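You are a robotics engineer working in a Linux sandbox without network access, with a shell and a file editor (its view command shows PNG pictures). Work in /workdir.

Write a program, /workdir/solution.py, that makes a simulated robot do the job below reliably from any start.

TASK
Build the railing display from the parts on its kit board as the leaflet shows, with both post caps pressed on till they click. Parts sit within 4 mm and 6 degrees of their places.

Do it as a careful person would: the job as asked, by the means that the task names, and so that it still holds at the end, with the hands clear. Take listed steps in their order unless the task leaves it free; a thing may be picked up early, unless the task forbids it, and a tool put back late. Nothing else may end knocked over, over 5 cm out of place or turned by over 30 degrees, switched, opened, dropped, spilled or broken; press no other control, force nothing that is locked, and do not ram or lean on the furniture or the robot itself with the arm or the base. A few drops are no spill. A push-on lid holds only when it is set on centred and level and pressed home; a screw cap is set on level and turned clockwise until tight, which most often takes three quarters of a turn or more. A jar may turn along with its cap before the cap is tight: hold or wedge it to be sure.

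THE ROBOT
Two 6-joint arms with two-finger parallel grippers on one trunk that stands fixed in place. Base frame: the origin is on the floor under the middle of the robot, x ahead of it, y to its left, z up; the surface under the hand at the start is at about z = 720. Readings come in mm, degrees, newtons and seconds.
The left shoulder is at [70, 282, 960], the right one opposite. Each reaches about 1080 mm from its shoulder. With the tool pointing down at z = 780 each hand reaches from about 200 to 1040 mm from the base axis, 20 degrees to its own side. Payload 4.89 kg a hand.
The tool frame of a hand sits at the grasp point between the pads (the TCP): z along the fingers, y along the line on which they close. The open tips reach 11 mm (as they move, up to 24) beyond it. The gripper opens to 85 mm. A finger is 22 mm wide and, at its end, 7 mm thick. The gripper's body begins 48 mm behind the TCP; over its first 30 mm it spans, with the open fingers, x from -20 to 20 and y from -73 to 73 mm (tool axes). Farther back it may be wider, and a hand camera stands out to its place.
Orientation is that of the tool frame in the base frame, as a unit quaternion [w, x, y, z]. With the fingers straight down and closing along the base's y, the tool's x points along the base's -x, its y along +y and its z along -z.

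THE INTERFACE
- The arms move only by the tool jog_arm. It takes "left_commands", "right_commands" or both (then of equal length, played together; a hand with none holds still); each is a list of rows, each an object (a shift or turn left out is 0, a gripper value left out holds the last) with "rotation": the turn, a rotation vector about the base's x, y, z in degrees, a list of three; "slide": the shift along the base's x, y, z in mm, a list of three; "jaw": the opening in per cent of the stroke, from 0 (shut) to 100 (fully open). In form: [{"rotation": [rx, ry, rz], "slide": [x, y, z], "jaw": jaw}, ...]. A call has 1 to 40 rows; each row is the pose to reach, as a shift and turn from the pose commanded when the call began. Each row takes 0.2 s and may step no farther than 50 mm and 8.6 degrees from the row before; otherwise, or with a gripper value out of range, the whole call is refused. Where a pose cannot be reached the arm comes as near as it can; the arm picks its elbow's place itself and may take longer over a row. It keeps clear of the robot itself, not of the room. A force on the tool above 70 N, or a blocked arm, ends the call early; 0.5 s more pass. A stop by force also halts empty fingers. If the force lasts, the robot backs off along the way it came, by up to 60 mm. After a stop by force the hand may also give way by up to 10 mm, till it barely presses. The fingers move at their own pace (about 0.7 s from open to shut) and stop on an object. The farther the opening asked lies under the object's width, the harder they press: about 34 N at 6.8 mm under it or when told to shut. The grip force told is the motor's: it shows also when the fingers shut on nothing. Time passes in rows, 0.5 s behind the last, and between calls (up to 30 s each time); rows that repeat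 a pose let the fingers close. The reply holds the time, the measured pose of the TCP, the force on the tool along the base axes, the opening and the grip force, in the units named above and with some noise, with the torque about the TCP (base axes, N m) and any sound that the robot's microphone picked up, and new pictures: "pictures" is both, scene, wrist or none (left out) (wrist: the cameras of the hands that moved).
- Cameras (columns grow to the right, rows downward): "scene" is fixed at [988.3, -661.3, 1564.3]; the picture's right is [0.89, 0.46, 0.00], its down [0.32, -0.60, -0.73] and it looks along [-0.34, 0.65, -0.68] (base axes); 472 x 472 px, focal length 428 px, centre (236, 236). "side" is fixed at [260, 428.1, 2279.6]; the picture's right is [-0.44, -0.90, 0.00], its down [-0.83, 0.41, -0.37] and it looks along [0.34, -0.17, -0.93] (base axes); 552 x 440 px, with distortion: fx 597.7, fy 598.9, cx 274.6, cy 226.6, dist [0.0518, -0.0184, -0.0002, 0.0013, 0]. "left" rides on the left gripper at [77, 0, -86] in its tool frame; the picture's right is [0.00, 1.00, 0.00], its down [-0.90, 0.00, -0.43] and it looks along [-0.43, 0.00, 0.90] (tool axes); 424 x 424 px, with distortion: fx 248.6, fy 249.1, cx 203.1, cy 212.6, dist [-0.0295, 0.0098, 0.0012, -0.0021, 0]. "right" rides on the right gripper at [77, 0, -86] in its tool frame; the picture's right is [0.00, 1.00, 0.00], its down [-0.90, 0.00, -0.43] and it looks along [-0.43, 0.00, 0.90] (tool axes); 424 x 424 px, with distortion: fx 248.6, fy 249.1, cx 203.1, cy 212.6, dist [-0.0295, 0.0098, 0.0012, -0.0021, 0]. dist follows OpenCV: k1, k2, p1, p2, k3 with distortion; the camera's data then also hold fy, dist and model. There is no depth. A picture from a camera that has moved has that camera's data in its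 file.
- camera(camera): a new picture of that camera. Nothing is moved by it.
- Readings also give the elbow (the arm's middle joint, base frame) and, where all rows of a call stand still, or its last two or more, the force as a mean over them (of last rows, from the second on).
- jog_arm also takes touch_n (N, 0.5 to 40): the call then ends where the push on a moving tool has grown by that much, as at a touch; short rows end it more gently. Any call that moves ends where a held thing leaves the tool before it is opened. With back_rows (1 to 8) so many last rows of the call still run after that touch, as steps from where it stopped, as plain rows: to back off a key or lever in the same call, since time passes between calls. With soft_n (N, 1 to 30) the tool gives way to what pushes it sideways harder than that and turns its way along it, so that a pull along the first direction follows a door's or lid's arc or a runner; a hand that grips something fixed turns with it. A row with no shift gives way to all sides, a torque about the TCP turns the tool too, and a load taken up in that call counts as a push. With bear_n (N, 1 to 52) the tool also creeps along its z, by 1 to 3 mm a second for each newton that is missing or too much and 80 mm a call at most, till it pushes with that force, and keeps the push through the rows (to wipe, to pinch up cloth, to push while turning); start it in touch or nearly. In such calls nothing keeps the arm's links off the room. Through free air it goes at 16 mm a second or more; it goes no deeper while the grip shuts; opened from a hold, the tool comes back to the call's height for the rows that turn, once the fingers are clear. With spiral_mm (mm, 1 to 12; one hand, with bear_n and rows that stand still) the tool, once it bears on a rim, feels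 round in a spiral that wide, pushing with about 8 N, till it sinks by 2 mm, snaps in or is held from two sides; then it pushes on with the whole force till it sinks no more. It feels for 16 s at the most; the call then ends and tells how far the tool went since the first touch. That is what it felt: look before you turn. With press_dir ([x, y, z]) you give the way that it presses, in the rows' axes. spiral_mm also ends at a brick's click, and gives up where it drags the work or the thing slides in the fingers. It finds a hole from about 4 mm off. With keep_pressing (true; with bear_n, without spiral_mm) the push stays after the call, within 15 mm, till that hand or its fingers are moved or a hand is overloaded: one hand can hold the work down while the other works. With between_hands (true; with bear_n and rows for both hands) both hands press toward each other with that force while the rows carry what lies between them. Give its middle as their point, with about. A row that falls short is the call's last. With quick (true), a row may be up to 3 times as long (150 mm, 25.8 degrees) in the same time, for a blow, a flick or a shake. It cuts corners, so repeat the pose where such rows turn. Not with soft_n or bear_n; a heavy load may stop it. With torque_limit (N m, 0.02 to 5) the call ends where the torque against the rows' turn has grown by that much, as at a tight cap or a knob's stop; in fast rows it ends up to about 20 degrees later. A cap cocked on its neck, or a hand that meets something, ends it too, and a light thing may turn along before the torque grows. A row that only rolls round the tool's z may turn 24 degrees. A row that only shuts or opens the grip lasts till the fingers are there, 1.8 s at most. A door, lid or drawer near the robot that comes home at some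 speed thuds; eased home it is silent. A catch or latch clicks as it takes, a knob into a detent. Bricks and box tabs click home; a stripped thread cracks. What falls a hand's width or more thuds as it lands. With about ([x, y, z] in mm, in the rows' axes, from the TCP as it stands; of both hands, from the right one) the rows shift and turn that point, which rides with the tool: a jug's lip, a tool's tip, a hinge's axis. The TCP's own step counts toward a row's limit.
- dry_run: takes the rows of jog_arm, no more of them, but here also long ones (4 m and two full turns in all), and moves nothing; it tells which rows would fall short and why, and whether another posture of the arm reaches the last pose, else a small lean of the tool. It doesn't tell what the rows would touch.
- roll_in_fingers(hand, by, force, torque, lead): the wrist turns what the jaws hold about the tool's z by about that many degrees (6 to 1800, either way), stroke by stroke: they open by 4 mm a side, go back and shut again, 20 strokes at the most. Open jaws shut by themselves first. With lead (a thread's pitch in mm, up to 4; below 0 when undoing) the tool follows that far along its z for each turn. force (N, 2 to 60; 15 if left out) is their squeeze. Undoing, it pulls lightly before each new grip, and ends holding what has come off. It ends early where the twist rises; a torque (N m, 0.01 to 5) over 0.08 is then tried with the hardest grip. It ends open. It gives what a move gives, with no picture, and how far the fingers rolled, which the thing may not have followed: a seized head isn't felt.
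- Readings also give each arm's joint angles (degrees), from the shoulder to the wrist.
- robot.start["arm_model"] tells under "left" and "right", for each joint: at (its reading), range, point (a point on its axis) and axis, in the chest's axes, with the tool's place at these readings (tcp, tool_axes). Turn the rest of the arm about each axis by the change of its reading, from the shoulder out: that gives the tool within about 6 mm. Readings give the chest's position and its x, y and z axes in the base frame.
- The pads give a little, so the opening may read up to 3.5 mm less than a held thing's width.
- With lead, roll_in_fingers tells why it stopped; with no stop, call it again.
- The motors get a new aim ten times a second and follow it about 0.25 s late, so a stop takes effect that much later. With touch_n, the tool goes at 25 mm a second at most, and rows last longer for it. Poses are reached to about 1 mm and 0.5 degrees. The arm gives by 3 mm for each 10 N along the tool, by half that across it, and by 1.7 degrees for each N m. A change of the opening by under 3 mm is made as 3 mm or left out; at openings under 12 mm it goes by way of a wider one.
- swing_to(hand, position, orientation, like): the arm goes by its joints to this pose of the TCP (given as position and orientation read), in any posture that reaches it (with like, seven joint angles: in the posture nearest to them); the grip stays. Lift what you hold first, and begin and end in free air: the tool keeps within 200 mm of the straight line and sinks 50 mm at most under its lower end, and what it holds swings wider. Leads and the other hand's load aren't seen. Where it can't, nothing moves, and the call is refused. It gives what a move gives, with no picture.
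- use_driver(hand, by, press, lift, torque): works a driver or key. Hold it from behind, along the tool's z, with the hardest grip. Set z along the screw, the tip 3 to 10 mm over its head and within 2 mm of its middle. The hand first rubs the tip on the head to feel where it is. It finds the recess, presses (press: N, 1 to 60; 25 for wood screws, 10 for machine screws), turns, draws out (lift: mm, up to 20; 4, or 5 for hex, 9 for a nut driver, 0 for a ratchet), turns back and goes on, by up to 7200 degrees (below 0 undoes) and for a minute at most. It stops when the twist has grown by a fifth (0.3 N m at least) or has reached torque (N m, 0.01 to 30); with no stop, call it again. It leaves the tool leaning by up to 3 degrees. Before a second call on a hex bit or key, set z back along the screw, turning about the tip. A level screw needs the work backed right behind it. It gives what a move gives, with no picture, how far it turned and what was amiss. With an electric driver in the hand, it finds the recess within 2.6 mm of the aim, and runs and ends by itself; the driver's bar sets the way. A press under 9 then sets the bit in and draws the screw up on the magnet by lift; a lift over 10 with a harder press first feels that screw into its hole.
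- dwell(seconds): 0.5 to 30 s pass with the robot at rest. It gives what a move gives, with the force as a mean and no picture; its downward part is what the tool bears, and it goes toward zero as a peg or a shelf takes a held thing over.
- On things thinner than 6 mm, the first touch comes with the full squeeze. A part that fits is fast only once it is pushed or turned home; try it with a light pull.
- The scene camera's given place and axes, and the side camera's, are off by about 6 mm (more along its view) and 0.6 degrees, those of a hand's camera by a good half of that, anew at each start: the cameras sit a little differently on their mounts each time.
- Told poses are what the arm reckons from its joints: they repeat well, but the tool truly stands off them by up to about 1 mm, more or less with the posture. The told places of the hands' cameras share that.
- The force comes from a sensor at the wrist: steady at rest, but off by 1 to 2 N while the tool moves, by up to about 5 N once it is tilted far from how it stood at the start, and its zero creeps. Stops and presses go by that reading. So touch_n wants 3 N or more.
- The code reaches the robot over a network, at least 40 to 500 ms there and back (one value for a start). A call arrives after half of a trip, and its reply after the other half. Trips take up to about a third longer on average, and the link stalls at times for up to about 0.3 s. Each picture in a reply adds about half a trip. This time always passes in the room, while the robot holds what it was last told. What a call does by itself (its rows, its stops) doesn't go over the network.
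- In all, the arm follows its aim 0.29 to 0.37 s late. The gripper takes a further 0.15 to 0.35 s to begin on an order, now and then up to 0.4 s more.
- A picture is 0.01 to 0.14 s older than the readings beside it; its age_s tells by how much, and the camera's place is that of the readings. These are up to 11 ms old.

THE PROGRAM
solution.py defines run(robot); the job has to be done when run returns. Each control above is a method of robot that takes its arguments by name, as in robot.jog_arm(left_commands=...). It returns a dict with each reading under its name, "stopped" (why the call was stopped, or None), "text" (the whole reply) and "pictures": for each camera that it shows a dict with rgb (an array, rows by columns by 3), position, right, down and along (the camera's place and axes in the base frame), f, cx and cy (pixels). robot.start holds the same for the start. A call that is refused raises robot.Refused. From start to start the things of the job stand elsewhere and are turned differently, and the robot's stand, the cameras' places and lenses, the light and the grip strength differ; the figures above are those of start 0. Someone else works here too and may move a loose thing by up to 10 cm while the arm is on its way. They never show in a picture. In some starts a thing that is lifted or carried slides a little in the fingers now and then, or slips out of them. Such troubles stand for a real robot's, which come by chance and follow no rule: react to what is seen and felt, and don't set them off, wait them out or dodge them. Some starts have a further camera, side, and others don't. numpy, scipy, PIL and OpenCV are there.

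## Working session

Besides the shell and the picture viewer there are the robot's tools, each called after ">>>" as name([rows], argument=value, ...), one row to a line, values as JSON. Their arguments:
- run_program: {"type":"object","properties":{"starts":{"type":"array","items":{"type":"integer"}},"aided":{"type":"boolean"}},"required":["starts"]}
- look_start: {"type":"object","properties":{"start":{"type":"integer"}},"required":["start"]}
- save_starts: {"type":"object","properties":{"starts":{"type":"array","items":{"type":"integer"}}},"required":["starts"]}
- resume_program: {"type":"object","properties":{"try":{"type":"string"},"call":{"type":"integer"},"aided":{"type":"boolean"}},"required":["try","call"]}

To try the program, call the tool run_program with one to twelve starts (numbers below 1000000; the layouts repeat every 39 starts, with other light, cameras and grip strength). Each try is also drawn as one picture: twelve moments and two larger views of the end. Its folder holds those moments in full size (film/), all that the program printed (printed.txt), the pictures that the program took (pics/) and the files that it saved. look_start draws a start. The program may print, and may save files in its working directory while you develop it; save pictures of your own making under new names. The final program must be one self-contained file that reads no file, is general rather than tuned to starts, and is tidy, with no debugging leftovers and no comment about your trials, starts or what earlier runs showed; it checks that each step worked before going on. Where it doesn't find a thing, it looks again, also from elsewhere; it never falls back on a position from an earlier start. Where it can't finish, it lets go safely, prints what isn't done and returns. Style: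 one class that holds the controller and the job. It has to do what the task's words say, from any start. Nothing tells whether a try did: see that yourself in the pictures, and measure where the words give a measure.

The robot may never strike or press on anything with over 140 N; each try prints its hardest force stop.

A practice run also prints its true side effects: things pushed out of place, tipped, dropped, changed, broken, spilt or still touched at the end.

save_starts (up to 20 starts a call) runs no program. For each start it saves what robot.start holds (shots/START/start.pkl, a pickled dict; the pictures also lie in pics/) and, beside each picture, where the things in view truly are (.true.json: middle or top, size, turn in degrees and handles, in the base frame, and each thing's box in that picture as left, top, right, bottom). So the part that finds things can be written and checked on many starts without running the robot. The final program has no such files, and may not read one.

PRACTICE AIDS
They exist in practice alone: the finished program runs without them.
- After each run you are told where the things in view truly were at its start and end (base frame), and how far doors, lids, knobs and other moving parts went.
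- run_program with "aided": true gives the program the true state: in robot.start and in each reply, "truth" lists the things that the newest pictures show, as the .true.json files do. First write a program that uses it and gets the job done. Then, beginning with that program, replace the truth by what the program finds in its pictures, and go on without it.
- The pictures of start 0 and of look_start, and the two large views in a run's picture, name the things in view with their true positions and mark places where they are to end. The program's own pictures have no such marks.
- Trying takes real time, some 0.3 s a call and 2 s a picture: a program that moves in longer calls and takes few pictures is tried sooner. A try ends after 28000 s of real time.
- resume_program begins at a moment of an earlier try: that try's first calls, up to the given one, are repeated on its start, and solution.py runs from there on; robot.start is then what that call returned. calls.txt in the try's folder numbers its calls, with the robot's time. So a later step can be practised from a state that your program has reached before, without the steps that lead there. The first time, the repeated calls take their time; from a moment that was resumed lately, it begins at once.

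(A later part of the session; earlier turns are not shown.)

```bash
cd /workdir && cat src/c_vision.py src/d_search.py
```

```text
from b_parts import *  # BUILD


# ---------------------------------------------------------------------------- pictures

TABLE_Z = 720.0
PINE_TINT = np.array([4.8, 0.23, 0.40])
OPPONENTS = np.array([[0.33, 0.34, 0.33], [0.8, 0.0, -0.8], [0.5, -1.0, 0.5]], np.float32)
COARSE_TO_FINE, FINE = (9, 6, 4, 3, 2, 2), (4, 3, 2, 2)

# Standard deviations of a pose before it is fitted: three shifts, then three turns.
LOOSE = np.array([15, 15, 8, 12, 12, 12.0])
RESTING = np.array([10, 10, 0.3, 0.05, 0.05, 10.0])
NEARLY = np.array([0.8, 0.8, 0.6, 0.1, 0.1, 0.2])
FIXED = np.array([0.1, 0.1, 0.1, 0.01, 0.01, 0.02])
ARM_ERROR = np.array([0.7, 0.7, 0.5, 0.06, 0.06, 0.06])
MOUNT_ERROR = np.array([4, 4, 4, 0.5, 0.5, 0.5])


def make_thing(model, frame, holder=None):
    return Record(shape=model, pose=frame, holder=holder, seated=False, support=0.0, tint=0.0, seen=0.0, views=[])


def make_view(picture, hand, mount, robot):
    """A picture with its camera, the mount's correction and the robot's solids at that time."""
    left, _, right = np.linalg.svd(np.array([picture["right"], picture["down"], picture["along"]]).T)
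    rgb = picture["rgb"].astype(np.float32)
    logs = np.log(cv2.GaussianBlur(rgb, (0, 0), 0.9) + 2)
    return Record(
        hand=hand, mount=mount, robot=robot, told=pose(picture["position"], left @ right), drift=np.eye(4),
        focus=np.array([picture["f"], picture.get("fy", picture["f"])]),
        centre=np.array([picture["cx"], picture["cy"]]), lens=np.array(picture.get("dist", np.zeros(5))),
        size=np.array(rgb.shape[1::-1]), shades=cv2.GaussianBlur(255 * (rgb / 255) ** 0.8 @ OPPONENTS.T, (0, 0), 0.6),
        tints=np.dstack([logs[..., 1], logs[..., 0] - logs[..., 1], logs[..., 1] - logs[..., 2]]),
        pine=PINE_TINT, classes=None)


def camera_pose(view, rides_along=False):
    frame = view.told @ view.mount.pose
    return frame if rides_along else view.drift @ frame


def project(view, camera, points):
    """Pixels of points, and whether they fall inside the picture."""
    local = (points - camera[:3, 3]) @ camera[:3, :3]
    depth = np.maximum(local[..., 2], 5)
    x, y = local[..., 0] / depth, local[..., 1] / depth
    square = np.minimum(x * x + y * y, 2.5)
    k1, k2, p1, p2, k3 = view.lens
    bulge = 1 + square * (k1 + square * (k2 + square * k3))
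    pixels = np.stack([x * bulge + 2 * p1 * x * y + p2 * (square + 2 * x * x),
                       y * bulge + 2 * p2 * x * y + p1 * (square + 2 * y * y)], -1) * view.focus + view.centre
    return pixels, (depth > 20) & (pixels > 4).all(-1) & (pixels < view.size - 5).all(-1)


def sample(image, pixels, method=cv2.INTER_LINEAR):
    pixels = pixels.astype(np.float32)
    return cv2.remap(image, pixels[..., 0], pixels[..., 1], method, borderMode=cv2.BORDER_REPLICATE)


def balance(view, site, scenery, fallback):
    """Takes the kit board's colour in this picture as the reference for all other colours."""
    grid = np.array(list(product(np.linspace(-0.9, 0.9, 14), np.linspace(-0.97, 0.97, 40))))
    points = apply(site, np.c_[BOARD_MIDDLE + BOARD_HALF * grid, np.ones(len(grid))])
    camera = camera_pose(view)
    pixels, inside = project(view, camera, points)
    inside[inside] = ~hidden(points[inside], camera[:3, 3], np.concatenate([scenery, view.robot]))
    view.pine, view.classes = fallback, None
    if inside.sum() >= 25:
        view.pine = np.median(sample(view.tints, pixels[None, inside])[0], 0)


def colour_classes(view):
    """How well each pixel goes with each of the kit's colours, from 0 to 1."""
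    if view.classes is None:
        light, red, yellow = np.moveaxis((view.tints - view.pine).astype(np.float32), -1, 0)

        def ramp(value, no, yes):
            return np.clip((value - no) / (yes - no), 0, 1)

        grey = ramp(red, 0.2, 0.1) * ramp(light, -1.2, -0.8)
        view.classes = [
            grey * ramp(yellow + 0.45 * red, -0.05, -0.17),
            ramp(light, -0.6, -1.0) * ramp(red - 0.3 * yellow, 0.38, 0.22),
            ramp(red + yellow, 0.35, 0.55) * ramp(red, 0.15, 0.28) * ramp(yellow, 0.0, 0.12),
            grey * ramp(yellow + 0.45 * red, -0.02, -0.12),
            ramp(red, 0.0, 0.1) * ramp(red, 0.42, 0.3) * ramp(yellow, -0.2, -0.08) * ramp(yellow, 0.35, 0.22)
            * ramp(light, -0.1, -0.3) * ramp(light, -1.3, -1.0),
            ramp(np.hypot(red, yellow), 0.22, 0.1) * ramp(light, -0.8, -0.4)]
    return view.classes


def class_at(view, colours, pixels):
    """For rows of pixels, how well each row goes with the colour that is expected of it."""
    values = np.zeros(pixels.shape[:2], np.float32)
    for colour in np.unique(colours):
        values[colours == colour] = sample(colour_classes(view)[colour], pixels[colours == colour])
    return values


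# ---------------------------------------------------------------------------- fitting models


def on_hand(thing):
    return thing.shape.name == "pads"


def visible_edges(view, thing, scenery):
    """The edge samples of a thing that this view shows, with their weights and outward sides."""
    model, camera = thing.shape, camera_pose(view, on_hand(thing))
    local = inverse(thing.pose) @ camera
    pixels, shown = project(view, local, model.points)
    sight = local[:3, 3] - model.points
    distance = norm(sight, axis=1)
    normal = unit(np.cross(sight, model.tangents))
    widths = np.einsum("nij,nj->ni", model.across, normal) * (1, -1) * (view.focus[0] / distance)[:, None]
    facing = widths > 0
    outline = facing[:, 0] != facing[:, 1]
    shown &= np.where(model.smooth, outline, facing.any(1))
    shown &= np.abs(np.sum(sight * model.tangents, 1)) < 0.96 * distance
    index = np.nonzero(shown)[0]
    solids = np.concatenate([placed(thing.pose, model.shade), scenery, view.robot])
    index = index[~hidden(apply(thing.pose, model.points[index]), camera[:3, 3], solids)]
    narrowest = np.where(facing, widths, np.inf).min(1)
    weight = np.where(model.smooth, 1.0, np.clip(narrowest / 3, 0.15, 1)) * np.where(outline, 1.0, 0.6)
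    inward = np.where(facing[:, :1], normal, -normal)
    return Record(index=index, weight=weight[index], outline=outline[index], inward=inward[index])


def match_edges(view, thing, edges, reach):
    """Looks across each model edge for the picture's edge, up to reach pixels away."""
    model = thing.shape
    local = inverse(thing.pose) @ camera_pose(view, on_hand(thing))
    points = model.points[edges.index]
    pixels = project(view, local, points)[0]
    along = unit(project(view, local, points + 0.3 * model.tangents[edges.index])[0] - pixels)
    normal = along[:, ::-1] * (1, -1)
    normal *= np.sign(np.sum(normal * (project(view, local, points + 0.3 * edges.inward)[0] - pixels), 1))[:, None]
    steps = np.arange(-2 * reach - 4, 2 * reach + 5) / 2
    line = pixels[:, None] + normal[:, None] * steps[:, None]
    profile = sum(sample(view.shades, line + k * along[:, None], cv2.INTER_CUBIC) for k in (-1.5, 0, 1.5)) / 3
    slope = norm(profile[:, 4:-2] - profile[:, 2:-4], axis=2)
    tint = class_at(view, model.colours[edges.index], line)
    inner, outer = tint[:, 8:], tint[:, :-8]
    likely = 0.5 + inner * np.where(edges.outline[:, None], 1.3 - outer, 0.5)
    middle, steps = slope[:, 1:-1], steps[4:-4]
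    peak = (middle >= slope[:, :-2]) & (middle > slope[:, 2:]) & (middle > 2)
    merit = peak * np.sqrt(np.minimum(middle, 30)) * likely * np.exp(-0.5 * (steps / (0.6 * reach)) ** 2)
    rows, best = np.arange(len(points)), merit.argmax(1)
    before, top, after = slope[rows, best], slope[rows, best + 1], slope[rows, best + 2]
    offset = steps[best] + np.clip(0.25 * (before - after) / np.minimum(before - 2 * top + after, -1e-6), -0.3, 0.3)
    strength = np.where(peak[rows, best], np.minimum(top / 9, 1), 0)
    return Record(points=points, normal=normal, target=pixels + normal * offset[:, None], offset=offset,
                  weight=edges.weight * strength, tint=inner[:, 2 * reach])


def edge_equations(view, thing, match):
    """Misses in pixels, the points, and how each miss changes as its point moves."""
    camera = camera_pose(view, on_hand(thing))
    points = apply(thing.pose, match.points)
    local = (points - camera[:3, 3]) @ camera[:3, :3]
    pull = match.normal * view.focus / local[:, 2:]
    pull = np.c_[pull, -np.sum(pull * local[:, :2], 1) / local[:, 2]] @ camera[:3, :3].T
    return np.sum((project(view, camera, points)[0] - match.target) * match.normal, 1), points, pull


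def unknown(owner, field, sigma, pivot, axes=np.eye(3)):
    """A pose to be fitted, with how far it may be from its present value along the given axes."""
    start = getattr(owner, field)
    scale = np.kron(np.eye(2), axes.T) / sigma[:, None]
    return Record(owner=owner, field=field, start=start, pivot=np.asarray(pivot, float), belief=scale.T @ scale)


def free_pose(thing, sigma, axes=np.eye(3), pivot=None):
    item = unknown(thing, "pose", sigma, thing.shape.middle if pivot is None else pivot, axes)
    if thing.shape.name in ("support", "baluster"):
        item.belief[3:, 3:] += 100 * np.outer(thing.pose[:3, 2], thing.pose[:3, 2])
    return item


def fit(views, things, unknowns, others, reaches=COARSE_TO_FINE):
    """Adjusts poses of things, drifts of views and camera mounts till models and pictures agree.

    The other things only hide what is behind them.  Leaves on each thing how well it fits.
    """
    slot = {id(item.owner): 6 * i for i, item in enumerate(unknowns)}
    pairs = []
    for level, reach in enumerate(reaches):
        if level in (0, len(reaches) - 3):
            pairs = edge_pairs(views, things, others)
        matches = [match_edges(view, thing, edges, reach) for view, thing, edges in pairs]
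        for _ in range(2):
            matrix, vector = np.zeros((6 * len(unknowns),) * 2), np.zeros(6 * len(unknowns))
            pivots = [apply(getattr(item.owner, item.field), item.pivot) for item in unknowns]
            for i, item in enumerate(unknowns):
                part = slice(6 * i, 6 * i + 6)
                matrix[part, part] = item.belief
                vector[part] = item.belief @ twist_between(item.start, getattr(item.owner, item.field), item.pivot)
            for (view, thing, _), match in zip(pairs, matches):
                miss, points, pull = edge_equations(view, thing, match)
                told = view.told if on_hand(thing) else view.drift @ view.told
                movers = [(thing, points, pull), (view.mount, apply(inverse(told), points), -pull @ told[:3, :3])]
                if not on_hand(thing):
                    movers.append((view, points, -pull))
                columns, slopes = [], []
                for owner, where, way in movers:
                    if id(owner) in slot:
                        first = slot[id(owner)]
                        columns += range(first, first + 6)
                        slopes += [way, np.radians(np.cross(where - pivots[first // 6], way))]
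                if columns:
                    slopes = np.hstack(slopes)
                    weighted = slopes.T * (match.weight / (1 + (miss / (0.22 * reach)) ** 2))
                    matrix[np.ix_(columns, columns)] += weighted @ slopes
                    vector[columns] += weighted @ miss
            step = -np.linalg.solve(matrix, vector).reshape(-1, 6)
            for item, twist, pivot in zip(unknowns, step, pivots):
                setattr(item.owner, item.field, nudge(getattr(item.owner, item.field), twist, pivot))
    judge(pairs, things)


def solids_of(things, field="solids"):
    return np.concatenate([np.zeros((0, 16))] + [placed(thing.pose, getattr(thing.shape, field)) for thing in things])


def edge_pairs(views, things, others):
    pairs = []
    for thing in things:
        scenery = solids_of([other for other in [*things, *others] if other is not thing], "shade")
        for view in thing.views if on_hand(thing) else views:
            edges = visible_edges(view, thing, scenery)
            if len(edges.index) >= 6:
                pairs.append((view, thing, edges))
    return pairs


def judge(pairs, things, slack=0.8):
    """Notes on each thing how much of it was seen, and how well edges and colours bear it out."""
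    for thing in things:
        totals = np.zeros(3)
        for view, owner, edges in pairs:
            if owner is thing:
                match = match_edges(view, thing, edges, max(2, int(2 * slack)))
                totals += (edges.weight.sum(), match.weight @ np.exp(-0.5 * (match.offset / slack) ** 2),
                           edges.weight @ match.tint)
        thing.seen, (thing.support, thing.tint) = totals[0], totals[1:] / (totals[0] + 5)


def merit(thing):
    return thing.support * min(1.0, 0.4 + thing.tint)


def evidence(thing):
    """Like merit, but it grows with the length of the edges that were found."""
    return (merit(thing) - 0.35) * thing.seen
from c_vision import *  # BUILD


# ---------------------------------------------------------------------------- finding the parts

CELL, LAYER, MARGIN = 4.0, 6.0, 64
LEVELS = (0.0, -BOARD_THICKNESS)
TRUSTED = 0.42
MODELS = {model.name: model for model in
          (BASE, COLLAR, SLEEVE, SUPPORT, BOTTOM_RAIL, GUIDE_RAIL, BALUSTER, HAND_RAIL, CAP)}


def pixel_weights(view, site, known):
    """Maps of the pixels that no known thing fills, and of those with only table or board behind."""
    camera = camera_pose(view)
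    eye = camera[:3, 3]
    pixels = np.stack(np.meshgrid(*(np.arange(2, size, 4) for size in view.size)), -1)
    rays = np.dstack([(pixels - view.centre) / view.focus, np.ones(pixels.shape[:2])]) @ camera[:3, :3].T
    rays = (rays / np.maximum(-rays[..., 2:], 0.2)).reshape(-1, 3)
    ground = eye + rays * (eye[2] - site[2, 3] - 4)
    table = apply(inverse(site), ground + rays * (4 + BOARD_THICKNESS))[:, :2]
    plain = ((table > TABLE_LOW) & (table < TABLE_HIGH)).all(1) & ~hidden(ground, eye, placed(site, ROOM))
    clear = ~hidden(ground, eye, np.concatenate([known, view.robot]), -2.5)
    return [cv2.resize(mask.reshape(pixels.shape[:2]).astype(np.float32), tuple(view.size)) for mask in (clear, plain)]


def flat_grid(low, high):
    xs, ys = np.arange(low[0], high[0], CELL), np.arange(low[1], high[1], CELL)
    return np.stack([*np.meshgrid(xs, ys, indexing="ij"), np.zeros((len(xs), len(ys)))], -1)


def ground_level(places):
    """The height of the board, or of the table beside it, under places in site axes."""
    return np.where((np.abs(places[..., :2] - BOARD_MIDDLE) < BOARD_HALF).all(-1), 0.0, -BOARD_THICKNESS)


def colour_volume(views, weights, site, grid, colour):
    """A function that tells, for a layer above a flat grid, how surely the colour fills each cell."""
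    images = [np.dstack([colour_classes(view)[colour] * clear * (0.4 + 0.6 * plain), clear])
              for view, (clear, plain) in zip(views, weights)]

    @lru_cache(maxsize=None)
    def layer(number):
        total = np.zeros(grid.shape[:2] + (2,), np.float32)
        for view, image in zip(views, images):
            pixels, inside = project(view, inverse(site) @ camera_pose(view), grid + number * LAYER * UP)
            total += sample(image, pixels) * inside[..., None]
        return np.pad(total[..., 0] / (total[..., 1] + 0.3), MARGIN)

    return layer


def resting(model, turn, level):
    """The pose with that turn, the middle over the origin and the lowest point at that level."""
    x, y, _ = turn @ model.middle
    return pose((-x, -y, level - (model.points[model.colours == model.colour] @ turn.T)[:, 2].min()), turn)


def stances(model):
    """Groups of ways in which a part may stand, lie or lean, as far as its outline tells them apart."""
    def headings(first, last, step):
        return rot("z", np.arange(first, last, step))

    lying = rot("x", 90)
    groups = {"base": [headings(-45, 46, 5)], "collar": [headings(0, 90, 10)], "cap": [headings(0, 90, 15)],
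              "support": [[np.eye(3)], headings(0, 180, 20) @ lying],
              "baluster": [[np.eye(3)], headings(0, 180, 5) @ lying],
              "sleeve": [headings(0, 90, 15), headings(0, 180, 5) @ lying,
                         [heading @ rot("x", lean) @ spin for heading in headings(-45, 46, 15)
                          for lean in (15, 23, 31, 39) for spin in headings(0, 90, 30)]]}
    return groups.get(model.name, [headings(0, 180, 3)])


def thinned(points, count):
    """So many of the points, spread evenly."""
    chosen, distance = [], np.full(len(points), np.inf)
    for _ in range(min(count, len(points))):
        chosen.append(distance.argmax())
        distance = np.minimum(distance, norm(points - points[chosen[-1]], axis=1))
    return points[chosen]


@lru_cache(maxsize=None)
def templates(name):
    """For each stance of a part: the cells that it fills, and cells just beside it."""
    model = MODELS[name]
    own = model.colours == model.colour
    skin = np.concatenate([(model.points[own, None] + model.across[own] * share).reshape(-1, 3)
                           for share in (0.1, 0.3, 0.5)])
    body = thinned(skin, 130)
    ways = rot("z", np.arange(0, 360, 45))[:, :, 0]
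    groups = []
    for group in stances(model):
        groups.append([])
        for turn in group:
            stance = resting(model, turn, 0)
            inside = apply(stance, body)
            beside = (inside[:, None] + 11 * ways).reshape(-1, 3)
            beside = beside[gaps(solid(beside, (0, 0, 0)), placed(stance, model.solids), 10) > 7]
            cells = [np.round(points / (CELL, CELL, LAYER)).astype(int) for points in (inside, thinned(beside, 110))]
            groups[-1].append((stance, *cells))
    return groups


def coarse_search(layer, grid, site, model, count):
    """The likeliest poses of a part in each group of stances, from the colour alone."""
    rows, columns = grid.shape[:2]
    ground = ground_level(grid) * (model is not BASE)

    def mean(cells, level):
        total = np.zeros((rows, columns), np.float32)
        for i, j, k in cells + (MARGIN, MARGIN, round(level / LAYER)):
            total += layer(k)[i:i + rows, j:j + columns]
        return total / len(cells)

    found = []
    for group in templates(model.name):
        best, which = np.zeros((rows, columns), np.float32), np.zeros((rows, columns), int)
        for (number, (_, inside, beside)), level in product(enumerate(group), np.unique(ground)):
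            score = (mean(inside, level) - 0.7 * mean(beside, level)) * (ground == level)
            which[score > best] = number
            best = np.maximum(best, score)
        for _ in range(count):
            cell = np.unravel_index(best.argmax(), best.shape)
            stance = group[which[cell]][0]
            if best[cell] > 0.08:
                found.append(site @ pose(grid[cell] + ground[cell] * UP) @ stance)
            best[(np.abs((grid - grid[cell]) @ stance[:3, :3]) < np.maximum(0.35 * model.size, 20)).all(2)] = 0
    return found


def look_alikes(model):
    """Poses, relative to a fitted one, in which the part has much the same outline."""
    if model is SLEEVE:
        return turns(4, model.size[2])
    rolls = {"bottom rail": [0, 90, 180, 270], "hand rail": [0, 180], "guide rail": [0, 90],
             "cap": [0, 180]}.get(model.name, [0])
    return pose(model.middle, rot("x", rolls)) @ pose(-model.middle)


def middle_of(thing):
    return apply(thing.pose, thing.shape.middle)


def best_fit(views, model, frames, others, sigma=LOOSE, reaches=COARSE_TO_FINE, key=merit):
    """Fits a model from each of several poses and gives the one that the pictures bear out best."""
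    rivals = [make_thing(model, frame) for frame in frames]
    for rival in rivals:
        fit(views, [rival], [free_pose(rival, sigma)], others, reaches)
    return max(rivals, key=key)


def settled(views, thing, site, others):
    """A part that was found nearly flat on the board or the table, put exactly flat on it."""
    local = inverse(site) @ thing.pose
    axis = np.abs(local[2, :3]).argmax()
    normal = local[:3, axis] * np.sign(local[2, axis])
    x, y, _ = apply(local, thing.shape.middle)
    turn = Rotation.from_rotvec(np.cross(normal, UP)).as_matrix() @ local[:3, :3]
    lowest = apply(local, thing.shape.points)[:, 2].min()
    level = min(LEVELS, key=lambda height: abs(height - lowest))
    if angle_between(normal, UP) > 5 or abs(level - lowest) > 5:
        return thing
    flat = best_fit(views, thing.shape, [site @ pose((x, y, 0)) @ resting(thing.shape, turn, level)], others, RESTING, FINE)
    return flat if flat.support > 0.93 * thing.support else thing


def refined(views, thing, site, others):
    """The best of the poses next to a fitted one: shifted or rolled a little, then its look-alikes."""
    model = thing.shape
    axis = model.size.argmax() if model.size.max() > 100 else 2
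    for _ in range(2):
        if thing.support < 0.75:
            twists = [np.eye(6)[axis] * shift for shift in (0, -14, 14)] + [np.eye(6)[3 + axis] * turn for turn in (-20, 20)]
            thing = best_fit(views, model, [thing.pose @ nudge(np.eye(4), twist, model.middle) for twist in twists], others)
    thing = best_fit(views, model, thing.pose @ look_alikes(model), others, LOOSE, FINE, evidence)
    return settled(views, thing, site, others)


def clash(thing, site, others):
    """How far a part, as fitted, reaches into other things; negative where it floats clear of all."""
    if any(norm(middle_of(other) - middle_of(thing)) < 0.5 * np.median(thing.shape.size) for other in others):
        return np.inf
    return -gaps(placed(thing.pose, thing.shape.solids), np.concatenate([placed(site, ROOM), solids_of(others)])).min()


def candidates(model, count, views, weights, site, grid, others):
    """Fitted poses for a part that is neither inside other things nor in the air."""
    layer = colour_volume(views, weights, site, grid, model.colour)
    rough = [frame for frame in coarse_search(layer, grid, site, model, count + 2)
             if clash(make_thing(model, frame), site, others) < 25]
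    distinct = []
    for thing in sorted((best_fit(views, model, [frame], others) for frame in rough), key=merit, reverse=True):
        if len(distinct) <= count and merit(thing) > 0.2 and clash(thing, site, others + distinct) < 15:
            distinct.append(refined(views, thing, site, others + distinct))
    return [thing for thing in distinct if abs(clash(thing, site, others)) < 5 and thing.seen > 30]


def search(models, views, site, others, low=TABLE_LOW - 20, high=TABLE_HIGH):
    """Looks for a list of parts in a stretch of the table; what is found is masked for the next round."""
    wanted, found, grid = [model.name for model in models], [], flat_grid(low, high)
    for demand in (0.65, 0.55, TRUSTED):
        known = np.concatenate([placed(site, POSTS), solids_of(others[1:] + found, "shade")])
        weights = [pixel_weights(view, site, known) for view in views]
        rivals = [thing for name in dict.fromkeys(wanted)
                  for thing in candidates(MODELS[name], wanted.count(name), views, weights, site, grid, others + found)]
        for thing in sorted(rivals, key=merit, reverse=True):
            if thing.shape.name in wanted and merit(thing) > demand and clash(thing, site, others + found) < 6:
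                wanted.remove(thing.shape.name)
                found.append(thing)
        if not wanted:
            break
    return found


def search_base(views):
    """The display's base: its dark plate gives the rough place, which is then shifted and turned."""
    def fitted(frame):
        base = make_thing(BASE, frame)
        drifts = [unknown(view, "drift", MOUNT_ERROR, view.told[:3, 3]) for view in views]
        fit(views, [base], [free_pose(base, RESTING * (4, 4, 4, 1, 1, 1)), *drifts], [], (14, 12, 9, 6, 4, 3, 3))
        for item in drifts:
            item.owner.drift = item.start
        return base

    level = pose((0, 0, TABLE_Z + BOARD_THICKNESS))
    weights = [(pixel_weights(view, level, view.robot)[0], 1.0) for view in views]
    grid = flat_grid((450, -500), (1250, 900))
    rough = coarse_search(colour_volume(views, weights, level, grid, WALNUT), grid, level, BASE, 4)
    best = max(map(fitted, rough), key=merit, default=make_thing(BASE, level))
    shifts, spins = pose(np.outer(np.arange(-125, 126, 25), (0, 1, 0))), pose(turn=rot("z", np.arange(-15, 16, 3)))
    for changes in (shifts, spins, shifts, spins):
        if best.support < 0.66:
            best = max(map(fitted, best.pose @ changes), key=merit)
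    return best
```

```bash
cd /workdir && cat src/e_plan.py
```

```text
from d_search import *  # BUILD


# ---------------------------------------------------------------------------- planning

# The room that fingers, finger links, palm, camera, wrist and arm links must have.
CLOSE_MARGINS = np.array([1.8] * 2 + [3] * 4 + [4, 4, 6, 6, 8] + [12] * 4)
TRAVEL_MARGINS = np.array([14] * 11 + [18] * 4)
BACK_OFF, FINGER_PLAY = 70.0, 12.0

# Where the pads may lie on a part: the half length and the height range of the pinched faces,
# then the places along them and up them at which the pads are tried.
GRIP_FACES = {
    "collar": (37, (0, 18), (-27, -14, 0, 14, 27), (10, 14, 17)),
    "sleeve": (28, (0, 220), (-14, 0, 14), (14, 80, 110, 140, 200, 208)),
    "support": (3, (0, 45), (-4, 0, 4), (10, 16, 22, 29, 35)),
    "bottom rail": (140, (0, 30), (-70, -35, 0, 35, 70), (15, 20, 24)),
    "guide rail": (140, (0, 22), (-70, -35, 0, 35, 70), (13, 17, 23)),
    "baluster": (3, (0, 146), (-4, 0, 4), (2, 5, 8, 30, 73, 116, 138, 141, 144)),
    "hand rail": (119, (0, 23), (-70, -35, 0, 35, 70), (13, 17, 23)),
    "cap": (30, (10, 20.5), (-14, 0, 14), (12, 15, 18))}


def jaw_widths(model):
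    """A part's width between the pads, and the opening with which the fingers pass it."""
    return model.size[1], min(model.size[1] + FINGER_PLAY, STROKE)


@lru_cache(maxsize=None)
def grasps_of(name):
    """Poses of the tool in a part's axes, each with its cost and the middle and spread of its contact."""
    model = MODELS[name]
    half, (low, high), alongs, heights = GRIP_FACES[name]
    tip = fingertip(model.size[1])
    pad = np.array([(x, 0, tip - z) for x in range(-10, 11, 2) for z in range(1, 37, 2)], float)
    rows = []
    for along, height, pitch, roll in product(alongs, heights, range(0, 360, 15), (0, 180)):
        frame = pose((along, 0, height), rot("y", pitch) @ DOWN @ rot("z", roll)) @ pose((0, 0, 9 - tip))
        contact = apply(frame, pad)
        contact = contact[(np.abs(contact[:, 0]) < half) & (contact[:, 2] > low) & (contact[:, 2] < high)]
        if len(contact) >= (14 if half < 5 else 28):
            spread = np.sqrt(contact.var(0).sum())
            for side in pose(turn=rot("z", [0, 90] if model is SLEEVE else [0])):
                rows.append((side @ frame, apply(side, contact.mean(0)), spread, 8 / spread + abs(along) / (2 * half + 30)))
    frames, contacts, spreads, costs = map(np.array, zip(*rows))
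    gripper = gripper_solids(*jaw_widths(model))
    gripper[:2, 13] -= 0.6
    margins = np.r_[0, 0, CLOSE_MARGINS[2:11]]
    fits = np.all([(gaps(placed(frames @ pose((0, 0, -back)), gripper), model.solids) > margins).all(1)
                   for back in (0, 20, 45)], 0)
    return Record(frames=frames[fits], contacts=contacts[fits], spreads=spreads[fits], costs=costs[fits])


def some(grasps, chosen):
    return Record(**{name: values[chosen] for name, values in vars(grasps).items()})


def clearance(hand, tools, gripper, obstacles, margins):
    """By how much the arm keeps its margins at each pose of the tool."""
    bodies = np.concatenate([placed(tools, gripper), link_solids(hand, solve_arm(hand, tools)[0])], 1)
    return (gaps(bodies, obstacles, margins.max() + 8) - margins).min(1)


def way_costs(hand, model, frames, way, obstacles, slack):
    """What it costs the arm to move a part along a way; the fingers shut or open at its first pose."""
    narrow, wide = jaw_widths(model)
    stops = [way[0], *(frame for start, end in zip(way, way[1:]) for frame in straight(start, end, 35))]
    checks = [(stop, 0, (narrow, narrow)) for stop in stops[:0:-1]]
    checks = [(way[0], 0, (narrow, wide)), *checks, *((way[0], share * BACK_OFF, (wide, wide)) for share in (0.3, 1))]
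    first, room = solve_arm(hand, way[0] @ frames)
    alive = np.nonzero(room > -4 * slack)[0]
    for stop, back, _ in checks[1:]:
        joints, more = solve_arm(hand, stop @ frames[alive] @ pose((0, 0, -back)))
        room[alive] = np.where(np.abs(joints - first[alive]).max(1) < 90, np.minimum(room[alive], more), -90)
        alive = alive[room[alive] > -4 * slack]
    spare = np.full(len(frames), 8.0)
    for stop, back, openings in checks:
        tools = stop @ frames[alive] @ pose((0, 0, -back))
        spare[alive] = np.minimum(spare[alive], clearance(hand, tools, gripper_solids(*openings), obstacles, CLOSE_MARGINS))
        alive = alive[spare[alive] > -slack]
    costs = np.full(len(frames), np.inf)
    costs[alive] = (2 / (1.5 + spare[alive]) + 3 / (2 + np.maximum(room[alive], 0))
                    + 0.4 * (1 + frames[alive, :3, 2] @ way[0][2, :3]))
    return costs


def grasp_costs(hand, model, grasps, ways, obstacles, flips=False, slack=0.0):
    """For each grasp the least cost over the ways and the part's equal turns, with that way and turn.

    A part is stood on its head only where flips are allowed, and then unwillingly.
    """
    twins = model.symmetry[(model.symmetry[:, 2, 2] > 0) | flips]
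    frames = (twins[:, None] @ grasps.frames).reshape(-1, 4, 4)
    arms = np.einsum("tij,nj->tni", twins[:, :3, :3], model.middle - grasps.contacts).reshape(-1, 3)
    costs = []
    for way in ways:
        sag = np.abs(np.sum(np.cross(arms, way[0][2, :3]) * frames[:, :3, 1], 1)).reshape(len(twins), -1)
        costs.append(way_costs(hand, model, frames, way, obstacles, slack).reshape(len(twins), -1)
                     + sag * model.size.max() / (2500 * grasps.spreads) + 1.5 * (twins[:, 2, 2:3] < 0)
                     + 0.04 * way[0][2, 3] - 0.04 * min(other[0][2, 3] for other in ways))
    costs = np.concatenate(costs)
    way, twin = np.divmod(costs.argmin(0), len(twins))
    return Record(costs=costs.min(0), way=way, twin=twins[twin])


def lifted(frame):
    """The way straight up from a pose."""
    return np.array([frame, pose(45 * UP) @ frame])


def stages(model, site, obstacles):
    """Free and flat places within the arms' reach, with the poses in which a part can wait there."""
    stands = [np.eye(3)]
    if model is SLEEVE:
        stands += [rot("x", 180), rot("x", 90), rot("x", -90), rot("y", -90)]
    elif model is BALUSTER:
        stands = [rot("x", 90)]
    grid = flat_grid((-200, -540), (70, 540))[::4, ::4].reshape(-1, 3)
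    frames = []
    for stand in stands:
        for heading in rot("z", np.arange(0, 360 / min(len(model.symmetry), 4) if stand[2, 2] > 0.5 else 360, 30)):
            stance = resting(model, heading @ stand, 0)
            corners = grid[:, None] + 1.1 * apply(stance, ring(*model.size[:2] / 2, 0).tolist()
                                                  + ring(*model.size[:2] / 2, model.size[2]).tolist())
            levels = np.where((np.abs(corners[..., :2]) < BASE.size[:2] / 2).all(2), PLATE, ground_level(corners))
            flat = (np.ptp(levels, axis=1) == 0) & (corners[..., 0] > TABLE_LOW[0] + 15).all(1)
            places = site @ pose(grid[flat] + levels[flat, :1] * UP) @ stance
            places = places[gaps(placed(pose(25 * UP) @ places, model.solids), obstacles, 25).min(1) > 23]
            places = places[gaps(placed(places, model.solids), obstacles, 1).min(1) > -1]
            for y in (-330, -90, 330) if stand is stands[0] else (-200,):
                if len(places):
                    frames.append(places[norm(places[:, :3, 3] - apply(site, (-90, y, 0)), axis=1).argmin()])
    return frames


def joint_path(hand, start, end, step=25.0):
    """Joint angles on the straight way between two postures, about step mm of the tool apart."""
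    coarse = tool_pose(hand, np.linspace(start, end, 9))
    length = norm(np.diff(coarse[:, :3, 3], axis=0), axis=1).sum() + 2.0 * np.abs(end - start)[3:].max()
    return np.linspace(start, end, int(length / step) + 2)


def eased_rows(hand, start, end):
    """Tool poses between two postures, slow at both ends and within the limits of a row."""
    for count in range(2, 400):
        share = np.linspace(0, 1, count + 1)
        tools = tool_pose(hand, start + np.outer(share - 0.11 * np.sin(2 * np.pi * share), end - start))
        turn = Rotation.from_matrix(tools[1:, :3, :3] @ np.swapaxes(tools[:-1, :3, :3], 1, 2)).magnitude()
        if norm(np.diff(tools[:, :3, 3], axis=0), axis=1).max() < 42 and np.degrees(turn.max()) < 7.6:
            break
    return tools[1:]


def detours(hand, joints):
    """Postures above a posture, and drawn back toward the shoulder, through which a way may lead."""
    tool = tool_pose(hand, joints)
    home = unit((np.diag(MIRROR[hand])[:3] * SHOULDER - tool[:3, 3]) * (1, 1, 0))
    shifts = [up * UP + back * home for up, back in product((0, 70, 150, 260), (0, 90, 200))][1:]
    postures, room = solve_arm(hand, np.array([pose(shift) @ tool for shift in shifts] + [tool @ pose((0, 0, -90))]))
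    return list(postures[room > 0])


def plan_travel(hand, start, end, gripper, obstacles):
    """Postures that lead clear of all obstacles from start to end, or None.

    The gripper's solids may be followed by those of its load.  Next to both ends, where the
    arm may have less room, the room only has to grow.
    """
    margins = np.r_[TRAVEL_MARGINS[:11], np.full(len(gripper) - 11, 12), TRAVEL_MARGINS[11:]]

    def room_at(joints):
        tools = tool_pose(hand, joints)
        bodies = np.concatenate([placed(tools, gripper), link_solids(hand, joints)], 1)
        return tools[:, :3, 3], gaps(bodies, obstacles, margins.max())

    ends, end_room = room_at(np.array([start, end]))

    @lru_cache(maxsize=None)
    def length(i, j):
        places, room = room_at(joint_path(hand, nodes[i], nodes[j], 12))
        needed = (end_room[:, None] - 1 + 0.12 * norm(places - ends[:, None], axis=2)[..., None]).min(0)
        return len(places) + 6 if (room >= np.minimum(needed, margins) - 1e-6).all() else np.inf

    first, last = [start, *detours(hand, start)], [end, *detours(hand, end)]
    nodes = first + last
    routes = [(0, i, j, len(first)) for i, j in product(range(len(first)), range(len(first), len(nodes)))]
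    for attempt in range(2):
        routes = [list(dict.fromkeys(route)) for route in routes]
        routes.sort(key=lambda route: sum(np.abs(nodes[i] - nodes[j]).max() + 15 for i, j in zip(route, route[1:])))
        for route in routes:
            if all(length(i, j) < np.inf for i, j in sorted(zip(route, route[1:]), key=lambda leg: leg[0] != 0)):
                return [nodes[i] for i in route]
        free = [[i for i in group if length(*sorted((group[0], i))) < np.inf][:5]
                for group in (range(len(first)), range(len(first), len(first) + len(last)))]
        middles = [(start + end) / 2 * (1, 0, 0, 0, 0, 1) + (swing, lift, elbow, lift + elbow, 90, 0)
                   for swing in (0, -20) for lift, elbow in ((5, 80), (-15, 95), (15, 55))]
        routes = [(0, i, len(nodes) + k, j, len(first)) for i, j in product(*free) for k in range(len(middles))]
        nodes = nodes + middles
    return None


def viewpoints(target, distances):
    """Tool poses whose camera has the target well in view, with the cameras' places."""
    turn = np.array([rot("z", heading) @ rot("y", -pitch) @ DOWN
                     for heading in range(0, 360, 15) for pitch in range(-90, 61, 15)])
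    ray = turn @ rot("y", 11 - CAMERA_SLANT)[:, 2]
    eyes = np.concatenate([target - distance * ray for distance in distances])
    turn = np.tile(turn, (len(distances), 1, 1))
    return pose(eyes - turn @ CAMERA_PLACE, turn), eyes


# ---------------------------------------------------------------------------- the leaflet


def leaflet():
    """The steps in their order.

    Each has the part's place in site axes, ways to it from the last pose backward (as forward
    shift, rise and turn), and points on earlier parts that it has to meet.
    """
    steps = []

    def add(model, place, turn, ways, meets=(), push=5.0):
        goal = pose(place, rot("z", turn))
        steps.append(Record(shape=model, goal=goal, ways=ways, meets=meets, push=push, thing=None))
        return steps[-1]

    sides = (POST_Y, -POST_Y)
    for y in sides:
        add(COLLAR, (0, y, PLATE), 0, [[(0, 0, 0), (0, 120, 0)]])
    sleeves = [add(SLEEVE, (0, y, PLATE), -90 * np.sign(y), [[(0, 0, 0), (0, 118, 0)]], push=9.0) for y in sides]
    add(SUPPORT, (0, 0, PLATE), 0, [[(0, 0, 0), (0, 24, 0)]])
    rails = []
    for model, z in ((BOTTOM_RAIL, 73), (GUIDE_RAIL, 203)):
        swings = [[(0, 0, 0), (0, 22, 0), (0, 22, turn), (-110, 35, turn)] for turn in (24, -24)]
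        rails.append(add(model, (0, 0, z), 90, swings, [(sleeve, (37, 0, z - PLATE), 1) for sleeve in sleeves]))
    for y in HOLES[::-1]:
        add(BALUSTER, (0, y, 79), 0, [[(0, rise, 0), (0, 153, 0)] for rise in (14, 19, 26)], [(rail, (y, 0, 22), 1) for rail in rails], 4.0)
    add(HAND_RAIL, (0, 0, 213), 90, [[(0, 0, 0), (0, 31, 0)]],
        [(sleeve, (28, 0, 215), (0, 1, 0)) for sleeve in sleeves] + [(rails[1], (x, 0, 22), (1, 0, 1)) for x in (119, -119)])
    for y, sleeve in zip(sides, sleeves):
        add(CAP, (0, y, 238), 0, [[(0, 0, 0), (0, 20, 0)]], [(sleeve, corner, 1) for corner in ring(25, 25, 220)])
    return steps


def seat(step, site):
    """Where a step's part belongs, given where the parts that it meets have come to sit."""
    goal = site @ step.goal
    slopes, misses = [np.diag([0.01] * 3 + [0.05] * 3)], [np.zeros(6)]
    for earlier, point, weight in step.meets:
        planned = apply(site @ earlier.goal, point)
        weight = np.broadcast_to(weight, 3)
        slopes.append(weight[:, None] * np.c_[np.eye(3), np.radians(np.cross(planned - goal[:3, 3], np.eye(3)))])
        misses.append(weight * (apply(earlier.thing.pose, point) - planned))
    return nudge(goal, np.linalg.lstsq(np.vstack(slopes), np.concatenate(misses), rcond=None)[0], goal[:3, 3])


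def way_poses(goal, site, way):
    return np.array([nudge(goal, np.r_[site[:3, 0] * ahead + goal[:3, 2] * rise, turn * UP], goal[:3, 3])
                     for ahead, rise, turn in way])


def nearest_twin(model, frame, goal):
    """Of the poses that are the same for a symmetric part, the one that is turned least from the goal."""
    twins = frame @ model.symmetry
    return twins[np.einsum("nij,ij->n", twins[:, :3, :3], goal[:3, :3]).argmax()]
```

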